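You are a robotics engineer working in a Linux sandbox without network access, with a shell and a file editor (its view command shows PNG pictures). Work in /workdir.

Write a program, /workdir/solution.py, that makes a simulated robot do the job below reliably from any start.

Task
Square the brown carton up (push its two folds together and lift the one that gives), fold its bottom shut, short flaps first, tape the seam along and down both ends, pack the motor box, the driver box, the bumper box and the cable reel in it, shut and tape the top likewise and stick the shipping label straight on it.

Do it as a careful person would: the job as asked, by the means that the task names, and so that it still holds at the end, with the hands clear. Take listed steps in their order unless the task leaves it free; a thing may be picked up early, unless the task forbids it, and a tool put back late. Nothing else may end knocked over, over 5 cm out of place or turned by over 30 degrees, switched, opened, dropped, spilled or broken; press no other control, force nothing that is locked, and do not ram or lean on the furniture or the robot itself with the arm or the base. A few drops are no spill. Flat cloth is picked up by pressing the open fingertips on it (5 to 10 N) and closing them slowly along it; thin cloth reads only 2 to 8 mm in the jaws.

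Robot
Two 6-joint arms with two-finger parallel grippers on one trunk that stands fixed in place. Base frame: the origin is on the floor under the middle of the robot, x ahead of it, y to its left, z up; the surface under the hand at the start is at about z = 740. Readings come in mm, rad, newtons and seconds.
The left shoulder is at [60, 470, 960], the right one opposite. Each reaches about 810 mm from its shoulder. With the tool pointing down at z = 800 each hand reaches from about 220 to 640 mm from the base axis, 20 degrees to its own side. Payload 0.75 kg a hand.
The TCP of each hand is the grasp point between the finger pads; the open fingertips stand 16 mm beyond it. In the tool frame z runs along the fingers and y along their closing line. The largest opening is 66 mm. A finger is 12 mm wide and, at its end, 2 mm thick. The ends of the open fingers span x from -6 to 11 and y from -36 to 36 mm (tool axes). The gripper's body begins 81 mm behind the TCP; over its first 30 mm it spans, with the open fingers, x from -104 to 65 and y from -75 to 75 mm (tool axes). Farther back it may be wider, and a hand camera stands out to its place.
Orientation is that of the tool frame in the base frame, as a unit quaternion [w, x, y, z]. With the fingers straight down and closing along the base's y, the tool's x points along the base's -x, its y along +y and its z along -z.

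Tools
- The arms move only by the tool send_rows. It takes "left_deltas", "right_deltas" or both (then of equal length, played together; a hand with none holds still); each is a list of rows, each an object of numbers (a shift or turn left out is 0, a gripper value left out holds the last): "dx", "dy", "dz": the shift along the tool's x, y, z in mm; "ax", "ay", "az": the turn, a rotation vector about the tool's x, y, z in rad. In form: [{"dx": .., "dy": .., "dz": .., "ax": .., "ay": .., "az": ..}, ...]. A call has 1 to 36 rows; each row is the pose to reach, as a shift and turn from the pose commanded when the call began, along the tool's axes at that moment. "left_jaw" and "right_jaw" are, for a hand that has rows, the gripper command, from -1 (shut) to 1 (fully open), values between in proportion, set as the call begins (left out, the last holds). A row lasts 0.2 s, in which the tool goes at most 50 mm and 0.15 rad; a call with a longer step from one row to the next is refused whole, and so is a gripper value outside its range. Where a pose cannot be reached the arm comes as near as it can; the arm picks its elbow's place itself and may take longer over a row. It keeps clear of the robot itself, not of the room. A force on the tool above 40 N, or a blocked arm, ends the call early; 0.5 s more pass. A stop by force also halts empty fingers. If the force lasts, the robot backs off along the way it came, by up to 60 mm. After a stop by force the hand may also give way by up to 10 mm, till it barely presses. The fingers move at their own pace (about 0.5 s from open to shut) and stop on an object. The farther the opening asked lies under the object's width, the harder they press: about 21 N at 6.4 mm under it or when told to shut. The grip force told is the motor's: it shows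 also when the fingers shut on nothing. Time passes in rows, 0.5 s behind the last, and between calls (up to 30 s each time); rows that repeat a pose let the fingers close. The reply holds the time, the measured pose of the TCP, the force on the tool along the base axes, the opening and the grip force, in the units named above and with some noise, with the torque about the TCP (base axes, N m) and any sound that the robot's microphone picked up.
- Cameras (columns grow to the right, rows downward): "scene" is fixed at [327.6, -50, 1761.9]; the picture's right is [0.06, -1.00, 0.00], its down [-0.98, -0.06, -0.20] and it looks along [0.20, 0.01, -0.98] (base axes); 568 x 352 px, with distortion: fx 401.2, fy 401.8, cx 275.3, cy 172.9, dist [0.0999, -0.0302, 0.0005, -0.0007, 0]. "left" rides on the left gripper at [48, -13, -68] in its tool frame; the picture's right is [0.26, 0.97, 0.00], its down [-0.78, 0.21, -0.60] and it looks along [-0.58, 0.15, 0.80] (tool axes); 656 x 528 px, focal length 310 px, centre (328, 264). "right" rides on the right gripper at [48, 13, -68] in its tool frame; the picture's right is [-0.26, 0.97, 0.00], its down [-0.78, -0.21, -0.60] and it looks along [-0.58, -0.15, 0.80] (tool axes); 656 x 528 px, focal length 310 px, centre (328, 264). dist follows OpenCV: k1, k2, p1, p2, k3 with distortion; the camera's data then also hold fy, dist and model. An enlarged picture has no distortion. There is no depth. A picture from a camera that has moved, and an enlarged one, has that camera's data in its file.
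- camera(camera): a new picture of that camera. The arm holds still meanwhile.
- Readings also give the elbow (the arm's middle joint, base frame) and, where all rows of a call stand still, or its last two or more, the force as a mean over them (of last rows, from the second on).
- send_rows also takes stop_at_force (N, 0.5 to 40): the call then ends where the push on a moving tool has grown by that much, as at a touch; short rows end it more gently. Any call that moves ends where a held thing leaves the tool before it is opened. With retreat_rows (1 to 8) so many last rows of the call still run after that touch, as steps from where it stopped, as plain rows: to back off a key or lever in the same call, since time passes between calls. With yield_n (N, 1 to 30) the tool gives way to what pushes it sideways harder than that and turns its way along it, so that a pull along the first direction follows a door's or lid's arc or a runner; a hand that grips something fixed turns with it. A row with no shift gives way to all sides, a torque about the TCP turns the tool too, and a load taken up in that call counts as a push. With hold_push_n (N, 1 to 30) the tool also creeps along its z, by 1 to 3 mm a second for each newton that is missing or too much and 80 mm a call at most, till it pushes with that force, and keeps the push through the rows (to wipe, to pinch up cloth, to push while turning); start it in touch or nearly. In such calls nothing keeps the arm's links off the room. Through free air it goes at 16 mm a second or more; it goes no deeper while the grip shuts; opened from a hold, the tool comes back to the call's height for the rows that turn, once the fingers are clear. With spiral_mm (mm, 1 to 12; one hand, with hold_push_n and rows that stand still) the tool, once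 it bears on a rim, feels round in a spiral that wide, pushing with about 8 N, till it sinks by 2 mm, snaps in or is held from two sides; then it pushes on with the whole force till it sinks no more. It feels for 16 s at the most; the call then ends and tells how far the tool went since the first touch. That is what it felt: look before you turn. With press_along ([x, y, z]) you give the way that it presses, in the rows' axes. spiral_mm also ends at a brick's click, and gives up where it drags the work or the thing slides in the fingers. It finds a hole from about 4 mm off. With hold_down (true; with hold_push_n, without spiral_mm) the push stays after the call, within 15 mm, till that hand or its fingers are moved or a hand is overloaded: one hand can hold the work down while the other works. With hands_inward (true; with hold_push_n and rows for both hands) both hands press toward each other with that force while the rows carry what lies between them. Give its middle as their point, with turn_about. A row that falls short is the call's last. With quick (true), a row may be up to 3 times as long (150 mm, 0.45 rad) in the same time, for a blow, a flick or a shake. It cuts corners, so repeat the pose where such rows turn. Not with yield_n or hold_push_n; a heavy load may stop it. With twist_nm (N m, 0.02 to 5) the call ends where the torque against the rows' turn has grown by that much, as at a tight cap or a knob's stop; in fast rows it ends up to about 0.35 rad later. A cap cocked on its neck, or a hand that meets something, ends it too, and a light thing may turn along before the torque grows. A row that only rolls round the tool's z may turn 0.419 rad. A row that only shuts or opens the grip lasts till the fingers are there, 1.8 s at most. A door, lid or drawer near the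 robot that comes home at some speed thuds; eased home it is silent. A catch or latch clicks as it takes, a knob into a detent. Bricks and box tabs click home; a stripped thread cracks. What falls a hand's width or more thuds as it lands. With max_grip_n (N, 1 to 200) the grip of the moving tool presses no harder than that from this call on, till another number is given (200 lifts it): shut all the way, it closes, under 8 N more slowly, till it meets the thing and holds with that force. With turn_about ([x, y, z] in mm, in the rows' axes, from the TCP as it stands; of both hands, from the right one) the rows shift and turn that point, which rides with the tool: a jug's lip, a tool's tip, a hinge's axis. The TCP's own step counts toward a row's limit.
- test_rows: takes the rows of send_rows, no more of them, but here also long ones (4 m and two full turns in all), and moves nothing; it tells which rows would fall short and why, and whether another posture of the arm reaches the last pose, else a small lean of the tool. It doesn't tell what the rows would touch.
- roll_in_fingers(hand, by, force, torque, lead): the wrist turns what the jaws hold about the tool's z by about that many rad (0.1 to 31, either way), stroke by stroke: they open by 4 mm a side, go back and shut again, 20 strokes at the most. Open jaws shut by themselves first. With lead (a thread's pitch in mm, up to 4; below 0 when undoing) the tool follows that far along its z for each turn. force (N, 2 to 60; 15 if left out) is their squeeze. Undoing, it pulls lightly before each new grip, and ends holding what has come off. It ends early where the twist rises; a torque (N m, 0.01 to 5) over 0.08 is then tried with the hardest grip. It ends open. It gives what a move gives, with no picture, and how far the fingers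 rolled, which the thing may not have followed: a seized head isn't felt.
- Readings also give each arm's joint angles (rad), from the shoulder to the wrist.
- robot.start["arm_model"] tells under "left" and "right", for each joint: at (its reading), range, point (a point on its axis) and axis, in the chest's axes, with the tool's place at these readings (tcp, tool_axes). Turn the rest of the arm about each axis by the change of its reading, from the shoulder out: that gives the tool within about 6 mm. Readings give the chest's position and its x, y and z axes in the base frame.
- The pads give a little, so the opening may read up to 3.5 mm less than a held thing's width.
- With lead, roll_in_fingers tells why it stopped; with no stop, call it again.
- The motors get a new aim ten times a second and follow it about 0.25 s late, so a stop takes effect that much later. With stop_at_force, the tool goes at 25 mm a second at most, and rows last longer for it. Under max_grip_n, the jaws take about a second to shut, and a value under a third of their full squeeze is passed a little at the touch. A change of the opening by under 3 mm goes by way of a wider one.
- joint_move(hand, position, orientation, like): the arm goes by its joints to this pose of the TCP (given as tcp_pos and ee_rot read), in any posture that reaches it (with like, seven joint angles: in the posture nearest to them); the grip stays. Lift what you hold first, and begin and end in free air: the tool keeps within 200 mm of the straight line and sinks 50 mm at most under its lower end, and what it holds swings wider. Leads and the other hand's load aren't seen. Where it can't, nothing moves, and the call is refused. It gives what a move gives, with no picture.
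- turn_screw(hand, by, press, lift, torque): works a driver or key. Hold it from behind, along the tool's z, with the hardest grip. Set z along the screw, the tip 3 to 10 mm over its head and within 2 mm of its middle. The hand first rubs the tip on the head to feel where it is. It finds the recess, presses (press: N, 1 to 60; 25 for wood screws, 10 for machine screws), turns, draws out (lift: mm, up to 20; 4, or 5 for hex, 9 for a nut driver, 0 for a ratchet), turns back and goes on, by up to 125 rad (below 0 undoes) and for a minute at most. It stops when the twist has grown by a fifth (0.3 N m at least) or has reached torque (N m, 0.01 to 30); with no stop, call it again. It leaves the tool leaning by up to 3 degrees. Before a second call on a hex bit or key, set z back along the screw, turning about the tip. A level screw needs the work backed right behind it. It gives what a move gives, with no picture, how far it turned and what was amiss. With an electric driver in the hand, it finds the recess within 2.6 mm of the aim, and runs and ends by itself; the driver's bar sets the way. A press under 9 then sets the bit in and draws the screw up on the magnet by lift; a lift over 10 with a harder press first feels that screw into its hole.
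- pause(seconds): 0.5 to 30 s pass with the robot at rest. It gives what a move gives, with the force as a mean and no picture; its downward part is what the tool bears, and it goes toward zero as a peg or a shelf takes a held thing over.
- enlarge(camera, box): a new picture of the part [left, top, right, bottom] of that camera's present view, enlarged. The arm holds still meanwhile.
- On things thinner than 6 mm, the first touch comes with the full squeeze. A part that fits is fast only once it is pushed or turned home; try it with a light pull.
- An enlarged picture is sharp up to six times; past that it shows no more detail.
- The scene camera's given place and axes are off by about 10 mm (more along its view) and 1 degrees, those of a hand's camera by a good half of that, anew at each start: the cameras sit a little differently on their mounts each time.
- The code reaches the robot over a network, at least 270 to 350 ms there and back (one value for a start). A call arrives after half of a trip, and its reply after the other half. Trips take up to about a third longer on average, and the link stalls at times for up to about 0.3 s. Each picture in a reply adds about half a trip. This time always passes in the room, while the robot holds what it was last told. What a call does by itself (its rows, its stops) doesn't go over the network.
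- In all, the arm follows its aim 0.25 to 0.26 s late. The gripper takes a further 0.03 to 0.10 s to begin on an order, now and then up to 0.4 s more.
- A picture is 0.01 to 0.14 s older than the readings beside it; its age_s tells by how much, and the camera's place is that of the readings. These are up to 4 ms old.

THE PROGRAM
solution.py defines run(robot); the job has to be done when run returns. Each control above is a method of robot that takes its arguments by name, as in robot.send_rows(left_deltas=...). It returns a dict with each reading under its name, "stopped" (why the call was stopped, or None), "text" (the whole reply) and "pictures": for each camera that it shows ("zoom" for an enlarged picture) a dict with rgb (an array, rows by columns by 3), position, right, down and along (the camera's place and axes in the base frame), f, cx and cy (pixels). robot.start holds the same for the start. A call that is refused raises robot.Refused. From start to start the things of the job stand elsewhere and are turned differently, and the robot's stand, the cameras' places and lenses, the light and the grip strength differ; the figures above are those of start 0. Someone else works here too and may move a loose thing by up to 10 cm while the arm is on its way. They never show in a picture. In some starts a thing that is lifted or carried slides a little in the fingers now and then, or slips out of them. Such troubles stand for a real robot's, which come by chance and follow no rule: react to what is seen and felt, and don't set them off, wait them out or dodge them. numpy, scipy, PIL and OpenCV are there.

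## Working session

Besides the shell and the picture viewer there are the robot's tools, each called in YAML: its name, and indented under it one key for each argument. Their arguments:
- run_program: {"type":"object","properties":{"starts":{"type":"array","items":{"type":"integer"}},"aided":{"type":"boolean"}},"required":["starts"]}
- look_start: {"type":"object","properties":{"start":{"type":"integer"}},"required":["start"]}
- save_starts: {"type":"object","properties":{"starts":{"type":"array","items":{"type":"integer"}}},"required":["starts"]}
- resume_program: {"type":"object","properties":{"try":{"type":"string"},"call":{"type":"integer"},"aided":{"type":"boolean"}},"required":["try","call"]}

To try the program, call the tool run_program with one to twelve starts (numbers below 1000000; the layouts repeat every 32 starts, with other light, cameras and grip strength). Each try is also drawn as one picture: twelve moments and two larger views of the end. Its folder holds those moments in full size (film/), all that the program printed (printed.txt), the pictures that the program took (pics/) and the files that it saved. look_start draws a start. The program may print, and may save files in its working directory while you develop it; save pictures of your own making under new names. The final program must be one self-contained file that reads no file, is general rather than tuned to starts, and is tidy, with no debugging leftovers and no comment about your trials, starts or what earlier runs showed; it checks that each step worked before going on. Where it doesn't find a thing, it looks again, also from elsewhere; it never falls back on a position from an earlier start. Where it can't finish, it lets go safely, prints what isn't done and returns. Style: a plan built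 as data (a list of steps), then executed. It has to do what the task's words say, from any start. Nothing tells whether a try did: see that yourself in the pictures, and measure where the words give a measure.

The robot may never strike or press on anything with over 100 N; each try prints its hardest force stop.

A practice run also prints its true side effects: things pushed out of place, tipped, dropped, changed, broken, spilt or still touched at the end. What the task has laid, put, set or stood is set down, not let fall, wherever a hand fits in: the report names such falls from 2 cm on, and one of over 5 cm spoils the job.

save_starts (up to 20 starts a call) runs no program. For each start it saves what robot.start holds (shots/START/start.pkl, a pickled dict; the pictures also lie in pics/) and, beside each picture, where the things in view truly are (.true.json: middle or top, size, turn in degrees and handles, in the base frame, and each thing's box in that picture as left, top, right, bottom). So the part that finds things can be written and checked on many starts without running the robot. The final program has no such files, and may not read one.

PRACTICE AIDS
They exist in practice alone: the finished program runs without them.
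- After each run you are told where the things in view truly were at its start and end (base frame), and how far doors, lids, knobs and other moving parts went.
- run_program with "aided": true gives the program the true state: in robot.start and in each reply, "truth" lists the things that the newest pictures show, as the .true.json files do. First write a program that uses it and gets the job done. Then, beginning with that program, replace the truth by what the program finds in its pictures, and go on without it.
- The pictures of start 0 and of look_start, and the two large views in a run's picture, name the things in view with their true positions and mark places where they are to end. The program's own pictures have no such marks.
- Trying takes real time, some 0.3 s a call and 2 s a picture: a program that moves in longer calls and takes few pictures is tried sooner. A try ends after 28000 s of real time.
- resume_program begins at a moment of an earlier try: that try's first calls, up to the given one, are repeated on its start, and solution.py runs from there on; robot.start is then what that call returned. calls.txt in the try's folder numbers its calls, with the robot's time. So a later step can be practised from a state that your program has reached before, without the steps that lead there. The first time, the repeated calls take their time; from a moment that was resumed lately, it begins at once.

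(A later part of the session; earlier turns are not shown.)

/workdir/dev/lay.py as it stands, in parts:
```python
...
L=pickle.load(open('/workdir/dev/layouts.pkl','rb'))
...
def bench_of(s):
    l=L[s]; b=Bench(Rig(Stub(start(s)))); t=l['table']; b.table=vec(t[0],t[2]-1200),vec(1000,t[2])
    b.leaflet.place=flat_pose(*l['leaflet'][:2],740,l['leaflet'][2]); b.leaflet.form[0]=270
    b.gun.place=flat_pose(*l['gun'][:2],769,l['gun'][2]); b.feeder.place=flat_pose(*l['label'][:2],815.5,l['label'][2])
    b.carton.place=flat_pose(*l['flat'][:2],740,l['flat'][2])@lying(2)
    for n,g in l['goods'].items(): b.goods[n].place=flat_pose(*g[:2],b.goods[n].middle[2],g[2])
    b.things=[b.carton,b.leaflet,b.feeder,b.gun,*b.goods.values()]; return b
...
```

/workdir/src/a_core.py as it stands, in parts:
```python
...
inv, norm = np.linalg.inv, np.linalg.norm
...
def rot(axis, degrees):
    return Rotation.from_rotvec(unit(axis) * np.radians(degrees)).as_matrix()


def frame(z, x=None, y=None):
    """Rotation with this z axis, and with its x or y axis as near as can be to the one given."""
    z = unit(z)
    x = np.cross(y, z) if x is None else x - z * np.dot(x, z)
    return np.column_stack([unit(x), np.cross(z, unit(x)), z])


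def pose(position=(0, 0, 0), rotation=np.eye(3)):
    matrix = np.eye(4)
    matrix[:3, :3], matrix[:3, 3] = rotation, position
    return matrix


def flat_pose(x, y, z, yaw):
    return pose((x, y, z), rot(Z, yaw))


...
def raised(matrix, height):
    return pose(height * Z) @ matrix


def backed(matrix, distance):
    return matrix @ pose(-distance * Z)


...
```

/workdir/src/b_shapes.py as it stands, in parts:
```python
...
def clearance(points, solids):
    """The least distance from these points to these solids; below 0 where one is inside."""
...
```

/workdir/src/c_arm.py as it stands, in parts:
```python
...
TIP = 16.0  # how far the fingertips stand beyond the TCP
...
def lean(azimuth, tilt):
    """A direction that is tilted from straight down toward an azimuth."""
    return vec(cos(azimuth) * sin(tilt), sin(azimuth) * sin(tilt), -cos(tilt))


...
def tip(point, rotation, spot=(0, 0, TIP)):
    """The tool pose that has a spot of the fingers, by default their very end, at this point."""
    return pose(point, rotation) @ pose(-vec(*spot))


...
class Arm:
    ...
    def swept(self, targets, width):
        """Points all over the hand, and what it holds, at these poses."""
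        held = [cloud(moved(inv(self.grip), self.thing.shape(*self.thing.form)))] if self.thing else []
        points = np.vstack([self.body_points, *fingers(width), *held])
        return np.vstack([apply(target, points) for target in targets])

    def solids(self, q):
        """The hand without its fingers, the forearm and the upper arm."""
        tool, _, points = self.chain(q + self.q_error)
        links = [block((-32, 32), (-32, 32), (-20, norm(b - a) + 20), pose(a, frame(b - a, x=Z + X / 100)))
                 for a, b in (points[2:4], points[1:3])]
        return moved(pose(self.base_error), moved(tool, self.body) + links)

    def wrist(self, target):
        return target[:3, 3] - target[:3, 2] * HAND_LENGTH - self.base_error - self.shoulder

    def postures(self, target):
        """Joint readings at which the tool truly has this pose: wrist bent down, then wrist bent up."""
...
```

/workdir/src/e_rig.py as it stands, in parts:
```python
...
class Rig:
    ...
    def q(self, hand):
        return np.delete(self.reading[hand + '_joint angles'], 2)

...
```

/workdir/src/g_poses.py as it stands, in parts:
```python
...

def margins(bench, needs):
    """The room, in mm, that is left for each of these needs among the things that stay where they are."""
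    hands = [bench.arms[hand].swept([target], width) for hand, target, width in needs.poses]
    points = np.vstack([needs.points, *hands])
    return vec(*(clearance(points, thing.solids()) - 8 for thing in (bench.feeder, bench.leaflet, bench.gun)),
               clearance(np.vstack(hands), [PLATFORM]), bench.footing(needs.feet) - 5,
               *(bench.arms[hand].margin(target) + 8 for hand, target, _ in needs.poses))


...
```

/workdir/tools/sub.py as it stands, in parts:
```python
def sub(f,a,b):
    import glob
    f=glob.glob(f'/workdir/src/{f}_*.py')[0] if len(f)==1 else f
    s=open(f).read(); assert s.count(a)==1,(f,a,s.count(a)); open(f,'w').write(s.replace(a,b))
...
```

```bash
cd /workdir; cat dev/dbg.py; echo ------; cat tools/dry.py; echo ------; cat tools/mk.sh; echo -----; cat dev/lay.py; echo -----; cat dev/off.py; echo ----; cat tools/sub.py tools/last.sh
```

```text
# ================= development helpers
import os, pickle, time, re
np.set_printoptions(precision=1, suppress=True, linewidth=200)
START = int(re.search(r'start(\d+)', os.getcwd()).group(1)) if 'start' in os.getcwd() else 0
VAR = START // 32
KNOWN = {0: ([-21.5,-4.5,4.5,70,-12,0],[-.5,3.6,1],[2,.5,2,-6.3,-41,0],[-7.6,.3,1]),
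         9: ([-2,-2.3,3,9.4,39.7,0],[8.7,.5,0],[-3,-.6,.9,11.4,18.5,0],[4.2,-.5,.3]),
         10: ([-19,1,2,44,7,0],[2,1.7,2],[7,10,0,-29,10,0],[0,1.4,6])}
SHOTS = []
class Dev(Rig):
    def __init__(s, robot, prev=None, known=True):
        s.n = 0; s.log = {}; s.truth = {}; s.fresh = {}; s.mem = {}; s.t0 = time.time(); s.quiet = False
        Rig.__init__(s, robot)
        if prev:
            d = pickle.load(open(f'/workdir/runs/{prev[0]}/state.pkl', 'rb'))
            s.n = prev[1]; s.log = {k: v for k, v in d.items() if k <= prev[1]}
            arms, s.mem, s.reading, s.truth, s.scene_error, s.first = pickle.loads(d[prev[1]])
            for h in HANDS: s.arms[h].__dict__.update(arms[h])
            robot.start.setdefault('pictures', {}); robot.start['pictures']['scene'] = dict(s.first, rgb=np.zeros((352, 568, 3), np.uint8))
        else:
            s.first = {k: v for k, v in robot.start['pictures']['scene'].items() if k != 'rgb'}
            f = f'/workdir/dev/cal/{START % 32}.pkl'
            k = pickle.load(open(f, 'rb')) if os.path.exists(f) else KNOWN.get(START % 32)
            if known and k:
                for h, a, b in (('left', k[0], k[1]), ('right', k[2], k[3])):
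                    s.arms[h].q_error = vec(*a) / 1000; s.arms[h].base_error = vec(*b); s.adopt(h)
        s.see(robot.start)
        if not prev:
            for h in HANDS: s.jump(h, raised(s.where(h), 15))
    def see(s, r):
        if r.get('truth'): s.fresh = {t['name']: t for t in r['truth']}; s.truth.update(s.fresh)
    def call(s, tool, **k):
        r = Rig.call(s, tool, **k); s.n += 1; s.see(r)
        for c, p in (r.get('pictures') or {}).items():
            SHOTS.append(dict(n=s.n, camera=k.get('camera', c), picture={a: b for a, b in p.items() if a != 'rgb'}, reading={a: b for a, b in s.reading.items() if a not in ('pictures', 'truth', 'text', 'arm_model')}, truth=r.get('truth')))
        if getattr(s.robot, 'dry', False) is True:
            for h in HANDS: s.reading[h + '_joint angles'] = np.insert(s.arms[h].q_goal, 2, 0)
        elif re.search('short|reach|clear', r.get('text', '')): print('   TEXT', s.n, ' '.join(l for l in r['text'].splitlines() if re.search('short|reach|clear', l))[:300])
        if r.get('heard'): print('   HEARD', s.n, r['heard'], ' '.join(l for l in r['text'].splitlines() if 'heard' in l.lower())[:160])
        s.save(); return r
    def save(s):
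        s.log[s.n] = pickle.dumps(({h: s.arms[h].__dict__ for h in HANDS}, s.mem, {k: v for k, v in s.reading.items() if k not in ('pictures', 'truth', 'text', 'arm_model')}, s.truth, s.scene_error, s.first))
        global LAST; LAST = s
    def show(s, tag='', hands=HANDS):
        o = f"[{s.n} t={s.reading['time']:.0f}] {tag}"
        for h in hands:
            m = s.where(h); g = s.arms[h].goal
            o += f" |{h[0]} p{np.round(m[:3,3]).astype(int)} e{m[:3,3]-g[:3,3]} F{np.round(s.reading[h+'_ft_force']).astype(int)} w{s.width(h)}"
        print(re.sub(r'\[ +', '[', re.sub(' +', ' ', o)))
    def move(s, tag=None, **k):
        hands = [h for h in HANDS if h in k]
        try: Rig.move(s, **k)
        except Trouble as e:
            s.save(); s.show('STOP ' + str(tag), hands); raise
        if tag is not None: s.show(tag, hands)
    def hlook(s, h, p, size=200):
        v = View(dict(rgb=None, f=310, cx=328, cy=264), s.where(h) @ s.arms[h].mount)
        u = v.pixels(p); hh = size / 2 * 310 / apply(inv(v.place), p)[2]; ww = hh * 656 / 528
        return s.view(h, [max(0, u[0] - ww), max(0, u[1] - hh), min(656, u[0] + ww), min(528, u[1] + hh)])
    def carton(s, pos=False):
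        o = '   '
        for n, t in sorted(s.fresh.items()):
            if not n.startswith('brown'): continue
            k = ''.join(w[0] for w in n[13:].replace(' flap', '').replace('bottom', 'B').replace('top', 'T').split())
            o += f" {k}:" + (f"{t['now']:.0f}" if 'now' in t else f"y{t.get('yaw')}t{t.get('tilt')}")
            if pos or 'now' not in t: o += str([int(x) for x in t.get('centre', t.get('top'))]).replace(' ', '')
        print(o)
    def peek(s, p=(430, -150, 800), size=450, pos=False):
        s.close_up(vec(*p), size); s.carton(pos)
_solve = Arm.solve
def solve(self, target, near, wrist_up=None):
    q = _solve(self, target, near, wrist_up)
    if wrist_up is not None: return q
    if (q < Q_MIN + .02).any() or (q > Q_MAX - .02).any() or np.abs(q - near).max() > .6: print('LIMIT/JUMP', self.name, target[:3, 3], np.round(q, 2).tolist(), np.round(near, 2).tolist())
    return q
Arm.solve = solve
def tip(p, R, off=(0, 0, TIP)): return pose(p, R) @ pose(-vec(*off))
def lean(az, tilt): return vec(cos(az) * sin(tilt), sin(az) * sin(tilt), -cos(tilt))
DOWN = frame(-Z, y=Y)
def run(robot):
    try: main(robot)
    except Exception:
        import traceback; print('\n'.join(l[:170] for l in traceback.format_exc().splitlines() if l.strip()[:1] not in '^~')[-600:])
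    pickle.dump(SHOTS, open('shots.pkl', 'wb'))
    try: pickle.dump(LAST.log, open('state.pkl', 'wb'))
    except Exception as e: print(e)
    print(' ' * 3000)
def guninfo(b, tag=''):
    g = b.fresh.get('red tape gun')
    if not g: return print('   no gun')
    I = inv(b.where('right') @ inv(b.mem['grip']))
    print('   gun', tag, 'centre', apply(I, g['centre']) + (36.5, 9.5, 0), 'handle', apply(I, g['handles'][0]) + (130, 26.4, 0), 'yaw', g['yaw'], 'tilt', g['tilt'], [n for n in b.fresh if 'tape' in n and 'gun' not in n])
def regrip(b):
    g = b.fresh['red tape gun']; I = inv(b.where('right')); c, h = apply(I, g['centre']), apply(I, g['handles'][0])
    x = unit((c - h) * (1, 0, 1)); y = Y * np.sign(b.mem['grip'][1, 1]); R = np.column_stack([x, y, np.cross(x, y)])
    b.mem['grip'] = inv(pose((c + h) / 2, R) @ pose((83.2, 18, 0))); print('   grip', b.mem['grip'][:3, 3], b.mem['grip'][:3, 2] * 100)
    return b.mem['grip']
def aim(b, h, eye, target, x=-Z):
    m = b.arms[h].mount; v = unit(m[:3, 2] - 0.3 * m[:3, 1]); R = frame(vec(*target) - eye, x=x) @ frame(v, x=X).T
    return pose(eye - R @ m[:3, 3], R)
SIDES = ('left', 'back', 'right', 'front')
def true_carton(b):
    """K pose (x to left wall, y to back wall, z to top), wall angle, flap angles"""
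    T = b.fresh; n = 'brown carton '
    th = [T[n + k + ' wall']['now'] if k != 'back' else 180 - T[n + k + ' wall']['now'] for k in SIDES[:3] if n + k + ' wall' in T]
    if not th: return b.mem.get('K', pose((450, -150, 864))), 90, {}
    th = th[0]; u = vec(-cos(th), sin(th), 0); m = vec(sin(th), cos(th), 0)
    mid = dict(left=110 * X + 2 * m, right=-110 * X - 2 * m, back=75 * u + 2 * Y, front=-75 * u - 2 * Y)
    A, B, fl = [], [], {}
    for k in SIDES:
        for e, s in (('bottom', -1), ('top', 1)):
            t = T.get(f'{n}{k} {e} flap')
            if t: A.append(mid[k] + s * Z * (44 if k in ('left', 'right') else 48)); B.append(t['pivot']); fl[k[0] + e[0].upper()] = t['now']
        t = T.get(f'{n}{k} wall' if k != 'front' else n[:-1])
        if t: A.append(mid[k]); B.append(t['centre'])
    A, B = np.array(A), np.array(B); R = Rotation.align_vectors(B - B.mean(0), A - A.mean(0))[0].as_matrix()
    return pose(B.mean(0) - R @ A.mean(0), R), th, fl
def dry(b): return getattr(b.robot, 'dry', False) is True
def look(b, p=(450, -150, 850), size=480):
    b.close_up(vec(*p), size); K, th, fl = true_carton(b)
    if getattr(b.robot, 'dry', False) is True: return b.mem.get('K', K)
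    print('   K', np.round(K[:3, 3], 1).tolist(), 'x', np.round(K[:3, 0], 2).tolist(), 'z', np.round(K[:3, 2], 2).tolist(), 'th', th, ' '.join(f'{k}{v:.0f}' for k, v in fl.items() if abs(v) > 1.5), [n for n in b.fresh if 'tape' in n and 'gun' not in n] or '')
    b.mem['K'] = K; b.save()
    return K
def hand(az, tilt, spin): return rot(vec(sin(az), -cos(az), 0), tilt) @ rot(Z, spin) @ DOWN
def face(K, z=None):
    x = K[:3, 0] * np.sign(K[0, 0]); return flat_pose(*K[:2, 3], K[2, 3] + 48 if z is None else z, heading(x))
ROLLER = vec(105, -61, 0)
def gunpose(F, grip, x, z, a=0, y=0): return F @ pose((x, y, z), rot(Y, a) @ np.column_stack([-Z, X, -Y])) @ pose(-ROLLER) @ grip
def roller(b, F): 
    M = inv(F) @ b.where('right') @ inv(b.mem['grip']); print('   roller', apply(M, ROLLER), 'axis', M[:3, 2] * 57.3)
------
import sys,os,pickle,json,io,contextlib,importlib.util,numpy as np
st=int(sys.argv[1])%32
os.makedirs(f'/tmp/dry_start{sys.argv[1]}',exist_ok=True); os.chdir(f'/tmp/dry_start{sys.argv[1]}')
spec=importlib.util.spec_from_file_location('sol','/workdir/solution.py'); S=importlib.util.module_from_spec(spec); sys.modules['sol']=S; spec.loader.exec_module(S)
class Mock:
    dry=True
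    class Refused(Exception): pass
    def __init__(s):
        s.start=pickle.load(open(f'/workdir/shots/{st}/start.pkl','rb'))
        s.start['truth']=[t for c in('scene','left','right') for t in json.load(open(f'/workdir/shots/{st}/pics/000_{c}.true.json'))['things']]
        s.s=dict(s.start); s.s['pictures']=dict(s.s['pictures'],zoom=s.s['pictures']['scene']); s.s['stopped']=None; s.s.pop('truth')
        if 'prev=' in open('/workdir/dev/exp.py').read(): s.start.pop('truth')
    def __getattr__(s,n): return lambda **k: dict(s.s)
o=io.StringIO()
with contextlib.redirect_stdout(o): S.run(Mock())
L=o.getvalue().splitlines()
bad=[l[:200] for l in L if any(k in l for k in('Trouble','LIMIT','Error','File "','COLL','DRY'))]
print('\n'.join(bad[:14]) if bad else 'dry ok')
------
#!/bin/bash
# mk.sh START : solution.py = src + dev helpers + stdin, then dry run
cd /workdir; cat src/[a-y]_*.py dev/dbg.py > solution.py; tee dev/exp.py >> solution.py; for s in "$@"; do python3 tools/dry.py $s; done
-----
exec(open('/workdir/dev/off.py').read())
L=pickle.load(open('/workdir/dev/layouts.pkl','rb'))
SZ={'motor box':(52,48,38),'driver box':(72,48,22),'bumper box':(66,46,32),'cable reel':(54,54,34)}
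def px(p): p=np.asarray(p); return np.int32(np.column_stack([(520-p[:,1])*.3,(900-p[:,0])*.3])*8)
def canvas(): return np.full((255,400,3),255,np.uint8)
def poly(im,solids,col,fill=True):
    for s in solids:
        h=cv2.convexHull(px(corners(s) if isinstance(s,Solid) else s))
        cv2.fillConvexPoly(im,h,col,cv2.LINE_AA,3) if fill else cv2.polylines(im,[h],True,col,1,cv2.LINE_AA,3)
def base(s,goods=True,flat=True):
    l=L[s]; im=canvas(); t=l['table']
    poly(im,[block((t[0],1000),t[1:],(0,1))],(235,225,190)); poly(im,[block((0,175),(-800,800),(0,1))],(120,120,120)); poly(im,[drum(60,470,20,(0,1)),drum(60,-470,20,(0,1))],(0,0,0))
    poly(im,moved(flat_pose(*l['leaflet'][:2],740,l['leaflet'][2]),leaflet_shape(270)),(180,180,220))
    poly(im,moved(flat_pose(*l['gun'][:2],769,l['gun'][2]),gun_shape()),(220,0,0))
    if flat: poly(im,[block((-124,124),(-260,110),(0,1),flat_pose(*l['flat'][:2],740,l['flat'][2]))],(190,140,90))
    P=flat_pose(*l['label'][:2],815,l['label'][2]); poly(im,moved(P,feeder_shape()),(40,40,40)); poly(im,moved(P,label_shape()),(200,200,200))
    if goods:
        for n,g in l['goods'].items(): poly(im,moved(flat_pose(*g[:2],750,g[2]),box_shape(*SZ[n])),(0,100,255))
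    cv2.putText(im,str(s),(4,20),0,.7,(0,0,0),2); return im
if __name__=='__main__': sheet([base(s) for s in range(32)],5,400)
GUNFIX={8:(547,-396,3),28:(535,-530,5)}
def bench_of(s):
    l=L[s]; b=Bench(Rig(Stub(start(s)))); t=l['table']; b.table=vec(t[0],t[2]-1200),vec(1000,t[2])
    b.leaflet.place=flat_pose(*l['leaflet'][:2],740,l['leaflet'][2]); b.leaflet.form[0]=270
    b.gun.place=flat_pose(*l['gun'][:2],769,l['gun'][2]); b.feeder.place=flat_pose(*l['label'][:2],815.5,l['label'][2])
    b.carton.place=flat_pose(*l['flat'][:2],740,l['flat'][2])@lying(2)
    for n,g in l['goods'].items(): b.goods[n].place=flat_pose(*g[:2],b.goods[n].middle[2],g[2])
    b.things=[b.carton,b.leaflet,b.feeder,b.gun,*b.goods.values()]; return b
for s,g in GUNFIX.items(): L[s]['gun']=g
-----
# offline helpers: exec(open('dev/off.py').read())
import os; os.environ['OMP_NUM_THREADS'] = os.environ['OPENBLAS_NUM_THREADS'] = '1'
import glob, pickle, json, time, sys
from PIL import Image
for _f in sorted(glob.glob('/workdir/src/[a-y]_*.py')): exec(compile(open(_f).read(), _f, 'exec'))
np.set_printoptions(precision=1, suppress=True, linewidth=200)
def things(s):
    T = {}
    for c in ('scene', 'left', 'right'):
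        for t in json.load(open(f'/workdir/shots/{s}/pics/000_{c}.true.json'))['things']: T[t['name']] = t
    return T
def start(s): return pickle.load(open(f'/workdir/shots/{s}/start.pkl', 'rb'))
class Stub:
    def __init__(s, st): s.start = st
def shots(run):
    S = pickle.load(open(f'/workdir/runs/{run}/shots.pkl', 'rb'))
    F = sorted((f for f in glob.glob(f'/workdir/runs/{run}/pics/*.png') if '/000_' not in f), key=lambda f: int(os.path.basename(f).split('_')[0]))[-len(S):]
    for s, f in zip(S, F): s['picture']['rgb'] = np.array(Image.open(f).convert('RGB')); s['file'] = f
    return S
def sheet(ims, cols, w, out='/workdir/v/a.png'):
    ims = [np.dstack([np.uint8(np.clip(i, 0, 1) * 255)] * 3) if i.ndim == 2 else i for i in ims]
    ims = [cv2.resize(i, (w, i.shape[0] * w // i.shape[1]), interpolation=cv2.INTER_AREA) for i in ims]
    rows = [ims[i:i + cols] for i in range(0, len(ims), cols)]
    W = np.zeros((sum(max(len(i) for i in r) for r in rows), w * cols, 3), np.uint8); y = 0
    for r in rows:
        for k, i in enumerate(r): W[y:y + len(i), k * w:k * w + w] = i
        y += max(len(i) for i in r)
    Image.fromarray(W).save(out)
def true_flat(T):
    t = T['brown carton inside']; return flat_pose(*t['top'][:2], TABLE, t['yaw'] + 90) @ pose((42, 0, 0))
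if os.path.exists('/workdir/v/a.png'): os.remove('/workdir/v/a.png')
def mkview(rig, s):
    r = s['reading']; v = View(s['camera'], s['picture'], {h: np.delete(r[h + '_joint angles'], 2) for h in HANDS}, {h: r[h + '_width'] for h in HANDS}); v.rgb = s['picture']['rgb']; v.truth = {t['name']: t for t in s.get('truth') or []}
    return rig.develop(v)
PAL = np.uint8([(200, 200, 150), (130, 80, 30), (255, 255, 255), (255, 120, 200), (0, 80, 255), (255, 0, 0), (255, 140, 0), (0, 200, 0), (0, 0, 0)])
def labels(v): return np.uint8(PAL[v.colours] * (1 - .5 * v.hidden[..., None]) + v.hidden[..., None] * (0, 60, 60))
def draw(v, ts, k=2, crop=None):
    im = cv2.resize(v.rgb, None, fx=k, fy=k, interpolation=cv2.INTER_CUBIC); P = []
    for t in ts:
        e = Edges(v, t, 2, False, [s for o in ts if o is not t for s in o.solids()]); P += list(e.pixels)
        for p, ok in zip(e.pixels, np.any((e.weights > .2) & (abs(e.offsets) < 1.3), 1)): cv2.circle(im, tuple(np.int32(np.round((p + .5) * k - .5))), k // 2 + 1, (0, 255, 0) if ok else (255, 0, 255), -1)
    if crop and P:
        c = (np.min(P, 0) + np.max(P, 0)) / 2 * k; r = int(np.ptp(P, axis=0).max() * k * .6); im = cv2.getRectSubPix(im, (2 * r, 2 * r), tuple(np.round(c) + .5))
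    return im
----
def sub(f,a,b):
    import glob
    f=glob.glob(f'/workdir/src/{f}_*.py')[0] if len(f)==1 else f
    s=open(f).read(); assert s.count(a)==1,(f,a,s.count(a)); open(f,'w').write(s.replace(a,b))
def redef(f,name,text):
    """replace a top-level or method def"""
    import glob,re
    f=glob.glob(f'/workdir/src/{f}_*.py')[0] if len(f)==1 else f
    L=open(f).read().split('\n'); i=[k for k,l in enumerate(L) if re.match(r'\s*(def|class) '+name+r'\b',l)]; assert len(i)==1,(name,i)
    i=i[0]; ind=len(L[i])-len(L[i].lstrip()); j=i+1
    while j<len(L) and (not L[j].strip() or len(L[j])-len(L[j].lstrip())>ind): j+=1
    while not L[j-1].strip(): j-=1
    if not text.strip():
        while j<len(L) and not L[j].strip(): j+=1
    open(f,'w').write('\n'.join(L[:i]+(text.strip('\n').split('\n') if text.strip() else [])+L[j:]))
#!/bin/bash
# last.sh cols width [sed range] : logs of the newest run (all its starts, or S=start) and a montage of its pictures
cd /workdir; N=$(ls runs | tail -1 | cut -c1-3); date +%T; F=""; rm -f v/a.png
for R in runs/${N}_start${S:-*}; do echo $R; grep -v '^ *$' $R/printed.txt | cut -c1-${W:-260}; F="$F $(ls $R/pics/*.png | grep -v '/000_' | sed -n "${3:-1,99p}")"; done
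[ -n "${F// /}" ] && tools/mont.py v/a.png ${1:-4} ${2:-400} $F
```

```bash
cd /workdir; python3 - <<'E'
exec(open('tools/sub.py').read())
sub('g','''def margins(bench, needs):
    """The room, in mm, that is left for each of these needs among the things that stay where they are."""
    hands = [bench.arms[hand].swept([target], width) for hand, target, width in needs.poses]
    points = np.vstack([needs.points, *hands])
''','''def hand_points(bench, needs):
    return np.vstack([bench.arms[hand].swept([target], width) for hand, target, width in needs.poses])


def margins(bench, needs):
    """The room, in mm, that is left for each of these needs among the things that stay where they are."""
    hands = hand_points(bench, needs)
    points = np.vstack([needs.points, hands])
''')
sub('g','clearance(np.vstack(hands), [PLATFORM])','clearance(hands, [PLATFORM])')
E
cat > /tmp/t.py <<'E'
exec(open('/workdir/dev/lay.py').read().replace("if __name__=='__main__'","if 0"))
def label_grip(tw=0): return flat_pose(-40,0,0,tw)@tip((0,0,0),frame(lean(0,62),y=Z),(3.5,0,TIP))
for s in range(32):
    b=bench_of(s); a=b.arms['left']; o=f'{s} {np.round(L[s]["label"])} '
    for tw in (0,):
      for sg in (1,-1):
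        g=b.feeder.place@label_grip(tw)@pose(rotation=rot(Z,0 if sg>0 else 180))
        P=a.postures(g)
        o+=f" | {norm(a.wrist(g)):.0f} "+' '.join(str(np.round(q[3:],1)) for q in P)+f' cl {clearance(a.swept([g,backed(g,30)],24),b.solids(b.feeder,b.carton,*b.goods.values())+[PLATFORM,TABLE_TOP]):.0f}'
    print(o)
for h in (-40,-25,-10):
  top=flat_pose(420,-134,840,h)
  for sg in (0,180):
    for up in (0,70):
        g=raised(top@pose((0,28,0))@label_grip()@pose(rotation=rot(Z,sg)),up); print(h,sg,up,[np.round(q,2).tolist() for q in a.postures(g)],clearance(a.swept([g],0),[PLATFORM]))
E
python3 /tmp/t.py; cat runs/049_start10/printed.txt | grep -v '^ *$' | cut -c1-200 | head -30; ls runs/049_start10/pics runs/049_start10
```

```text
0 [655. 112. -28.]  | 467 [-2.9  0.3  1.4] [ 0.3 -0.3 -1.8] cl 49 | 467 [-2.9  0.3 -1.8] [ 0.3 -0.3  1.4] cl 49
1 [580. 177.  -7.]  | 398 [-2.1  0.7  1. ] [ 1.  -0.7 -2.1] cl 49 | 398 [-2.1  0.7 -2.1] [ 1.  -0.7  1. ] cl 49
2 [548.  19.  -1.]  | 521 [-1.4  0.9  0.4] [ 1.7 -0.9 -2.7] cl 49 | 521 [-1.4  0.9 -2.7] [ 1.7 -0.9  0.4] cl 49
3 [550. 150.   0.]  | 417 [-1.8  0.8  0.8] [ 1.3 -0.8 -2.3] cl 49 | 417 [-1.8  0.8 -2.3] [ 1.3 -0.8  0.8] cl 49
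4 [650. 100.   0.]  | 520 [-1.5  0.7  0.4] [ 1.6 -0.7 -2.7] cl 49 | 520 [-1.5  0.7 -2.7] [ 1.6 -0.7  0.4] cl 49
5 [542.  85.  11.]  | 505 [-1.4  1.   0.5] [ 1.8 -1.  -2.6] cl 49 | 505 [-1.4  1.  -2.6] [ 1.8 -1.   0.5] cl 49
6 [499.  78.   3.]  | 460 [-1.5  0.9  0.7] [ 1.6 -0.9 -2.5] cl 45 | 460 [-1.5  0.9 -2.5] [ 1.6 -0.9  0.7] cl 45
7 [593. 175.  -3.]  | 419 [-2.   0.7  0.9] [ 1.2 -0.7 -2.2] cl 49 | 419 [-2.   0.7 -2.2] [ 1.2 -0.7  0.9] cl 49
8 [572. 118.   2.]  | 462 [-1.6  0.8  0.7] [ 1.5 -0.8 -2.5] cl 49 | 462 [-1.6  0.8 -2.5] [ 1.5 -0.8  0.7] cl 49
9 [567. 125.  -3.]  | 438 [-1.8  0.7  0.8] [ 1.3 -0.7 -2.4] cl 49 | 438 [-1.8  0.7 -2.4] [ 1.3 -0.7  0.8] cl 49
10 [600. 100.   0.]  | 487 [-1.6  0.7  0.6] [ 1.5 -0.7 -2.6] cl 49 | 487 [-1.6  0.7 -2.6] [ 1.5 -0.7  0.6] cl 49
11 [581. 142.  -3.]  | 434 [-1.9  0.7  0.8] [ 1.3 -0.7 -2.3] cl 49 | 434 [-1.9  0.7 -2.3] [ 1.3 -0.7  0.8] cl 49
12 [630.  99. -15.]  | 470 [-2.1  0.5  0.8] [ 1.1 -0.5 -2.4] cl 49 | 470 [-2.1  0.5 -2.4] [ 1.1 -0.5  0.8] cl 49
13 [683. 199. -23.]  | 451 [-3.1  0.3  1.5] [ 0.1 -0.3 -1.6] cl 49 | 451 [-3.1  0.3 -1.6] [ 0.1 -0.3  1.5] cl 49
14 [600.  50.   0.]  | 526 [-1.4  0.8  0.4] [ 1.7 -0.8 -2.7] cl 49 | 526 [-1.4  0.8 -2.7] [ 1.7 -0.8  0.4] cl 49
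15 [519. 151.   9.]  | 429 [-1.6  0.9  0.8] [ 1.6 -0.9 -2.4] cl 49 | 429 [-1.6  0.9 -2.4] [ 1.6 -0.9  0.8] cl 49
16 [639. 117.  17.]  | 557 [-1.3  1.   0.3] [ 1.9 -1.  -2.8] cl 49 | 557 [-1.3  1.  -2.8] [ 1.9 -1.   0.3] cl 49
17 [550. 284. -23.]  | 297 [3.1 0.7 1.6] [-0.1 -0.7 -1.5] cl 49 | 297 [ 3.1  0.7 -1.5] [-0.1 -0.7  1.6] cl 49
18 [562. 135.   3.]  | 446 [-1.7  0.8  0.7] [ 1.5 -0.8 -2.4] cl 49 | 446 [-1.7  0.8 -2.4] [ 1.5 -0.8  0.7] cl 49
19 [568. 186. -20.]  | 360 [-2.7  0.6  1.3] [ 0.4 -0.6 -1.8] cl 49 | 360 [-2.7  0.6 -1.8] [ 0.4 -0.6  1.3] cl 49
20 [578. 196. -34.]  | 360 [2.9 0.6 1.7] [-0.3 -0.6 -1.4] cl 49 | 360 [ 2.9  0.6 -1.4] [-0.3 -0.6  1.7] cl 49
21 [646.  94.   0.]  | 522 [-1.5  0.7  0.4] [ 1.6 -0.7 -2.7] cl 49 | 522 [-1.5  0.7 -2.7] [ 1.6 -0.7  0.4] cl 49
22 [646. 190.  23.]  | 531 [-1.3  1.   0.4] [ 1.8 -1.  -2.7] cl 49 | 531 [-1.3  1.  -2.7] [ 1.8 -1.   0.4] cl 49
23 [611. 164.  -9.]  | 425 [-2.2  0.6  0.9] [ 1.  -0.6 -2.2] cl 49 | 425 [-2.2  0.6 -2.2] [ 1.  -0.6  0.9] cl 49
24 [600.  50.   0.]  | 526 [-1.4  0.8  0.4] [ 1.7 -0.8 -2.7] cl 49 | 526 [-1.4  0.8 -2.7] [ 1.7 -0.8  0.4] cl 49
25 [572. 126.   2.]  | 456 [-1.7  0.8  0.7] [ 1.5 -0.8 -2.4] cl 49 | 456 [-1.7  0.8 -2.4] [ 1.5 -0.8  0.7] cl 49
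26 [600. 150.   0.]  | 450 [-1.8  0.7  0.7] [ 1.4 -0.7 -2.4] cl 49 | 450 [-1.8  0.7 -2.4] [ 1.4 -0.7  0.7] cl 49
27 [540. 183.  14.]  | 433 [-1.5  1.   0.8] [ 1.6 -1.  -2.4] cl 49 | 433 [-1.5  1.  -2.4] [ 1.6 -1.   0.8] cl 49
28 [600. 100.   0.]  | 487 [-1.6  0.7  0.6] [ 1.5 -0.7 -2.6] cl 49 | 487 [-1.6  0.7 -2.6] [ 1.5 -0.7  0.6] cl 49
29 [598. 235.  -4.]  | 382 [-2.3  0.7  1.1] [ 0.9 -0.7 -2. ] cl 49 | 382 [-2.3  0.7 -2. ] [ 0.9 -0.7  1.1] cl 49
30 [534. 116.  14.]  | 485 [-1.4  1.   0.6] [ 1.8 -1.  -2.5] cl 49 | 485 [-1.4  1.  -2.5] [ 1.8 -1.   0.6] cl 49
31 [550.  50.   0.]  | 499 [-1.5  0.9  0.5] [ 1.7 -0.9 -2.6] cl 49 | 499 [-1.5  0.9 -2.6] [ 1.7 -0.9  0.5] cl 49
-40 0 0 [[1.14, 0.77, 1.51, -1.96, 0.42, 0.64], [1.14, 0.77, 1.51, 1.18, -0.42, -2.5]] 28.945557233929968
-40 0 70 [[1.14, 0.63, 1.49, -1.61, 0.39, 0.26], [1.14, 0.63, 1.49, 1.53, -0.39, -2.88]] 86.5164324401448
-40 180 0 [[1.14, 0.77, 1.51, -1.96, 0.42, -2.5], [1.14, 0.77, 1.51, 1.18, -0.42, 0.64]] 56.0111358725119
-40 180 70 [[1.14, 0.63, 1.49, -1.61, 0.39, -2.88], [1.14, 0.63, 1.49, 1.53, -0.39, 0.26]] 90.21282163910111
-25 0 0 [[1.25, 0.85, 1.33, -1.51, 0.7, 0.39], [1.25, 0.85, 1.33, 1.63, -0.7, -2.76]] 26.376523569664503
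-25 0 70 [[1.25, 0.72, 1.32, -1.35, 0.72, 0.17], [1.25, 0.72, 1.32, 1.79, -0.72, -2.98]] 67.07446467779307
-25 180 0 [[1.25, 0.85, 1.33, -1.51, 0.7, -2.76], [1.25, 0.85, 1.33, 1.63, -0.7, 0.39]] 39.36565483958391
-25 180 70 [[1.25, 0.72, 1.32, -1.35, 0.72, -2.98], [1.25, 0.72, 1.32, 1.79, -0.72, 0.17]] 67.07446467779307
-10 0 0 [[1.32, 1.01, 1.0, -1.25, 1.01, 0.24], [1.32, 1.01, 1.0, 1.89, -1.01, -2.9]] 29.7635997148591
-10 0 70 [[1.32, 0.89, 0.99, -1.17, 1.06, 0.09], [1.32, 0.89, 0.99, 1.97, -1.06, -3.05]] 54.577963521799866
-10 180 0 [[1.32, 1.01, 1.0, -1.25, 1.01, -2.9], [1.32, 1.01, 1.0, 1.89, -1.01, 0.24]] 31.73633167677986
-10 180 70 [[1.32, 0.89, 0.99, -1.17, 1.06, -3.05], [1.32, 0.89, 0.99, 1.97, -1.06, 0.09]] 54.577963521799866
[7 t=14] pre |l p[517 100 823] e[0.9 -0.3 0.7] F[-4 4 2] w23.5
[('shipping label', [600.0, 100.0, 815.0], [76.0, 114.0, 0.0], -90.0, 0), ('label feeder', [626.0, 100.0, 777.0], [120.0, 118.0, 75.0], -90.0, 0)]
[10 t=17] in |l p[546 100 823] e[0. 0.5 0.3] F[-4 5 2] w23.5
[11 t=19] shut |l p[548 100 831] e[2.6 0.2 8. ] F[-9 6 8] w0.0
[('shipping label', [602.0, 100.0, 824.0], [76.0, 114.0, 0.0], -90.0, 0), ('label feeder', [626.0, 100.0, 777.0], [120.0, 118.0, 75.0], -90.0, 0)]
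[14 t=21] lift |l p[548 101 840] e[2.5 1.1 2.2] F[3 -3 -4] w0.0
[('shipping label', [601.0, 102.0, 828.0], [76.0, 114.0, 0.0], -90.0, 12), ('label feeder', [626.0, 100.0, 777.0], [120.0, 118.0, 75.0], -90.0, 0)]
[17 t=25] lift |l p[547 103 863] e[0.9 2.9 0.7] F[4 -6 -3] w0.0
[('shipping label', [596.0, 103.0, 841.0], [76.0, 114.0, 0.0], -90.0, 28), ('label feeder', [626.0, 100.0, 777.0], [120.0, 118.0, 75.0], -90.0, 0)]
[20 t=29] back |l p[486 99 895] e[0.1 -1.3 2.3] F[4 -5 -3] w0.0
[('shipping label', [529.0, 100.0, 861.0], [76.0, 114.0, 0.0], -90.0, 41), ('label feeder', [626.0, 100.0, 777.0], [120.0, 118.0, 75.0], -90.0, 0)]
[25 t=39] over |l p[557 100 838] e[0.9 -0.4 0.6] F[-4 5 2] w0.0
[29 t=45] out |l p[507 100 842] e[0.8 -0.1 4.3] F[4 -6 -4] w16.2
[('shipping label', [556.0, 100.0, 825.0], [76.0, 114.0, 0.0], -90.0, 11), ('label feeder', [626.0, 100.0, 777.0], [120.0, 118.0, 75.0], -90.0, 0)]
runs/049_start10:
calls.txt
film
film.png
pics
printed.txt
solution.py
state.pkl

runs/049_start10/pics:
000_left.json
000_left.png
000_right.json
000_right.png
000_scene.json
000_scene.png
005_zoom.json
005_zoom.png
006_zoom.json
006_zoom.png
010_zoom.json
010_zoom.png
011_left.json
011_left.png
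015_zoom.json
015_zoom.png
016_left.json
016_left.png
018_zoom.json
018_zoom.png
019_left.json
019_left.png
022_zoom.json
022_zoom.png
023_left.json
023_left.png
025_zoom.json
025_zoom.png
026_left.json
026_left.png
029_zoom.json
029_zoom.png
031_zoom.json
031_zoom.png
034_zoom.json
034_zoom.png
036_zoom.json
036_zoom.png
037_zoom.json
037_zoom.png
038_left.json
038_left.png
```

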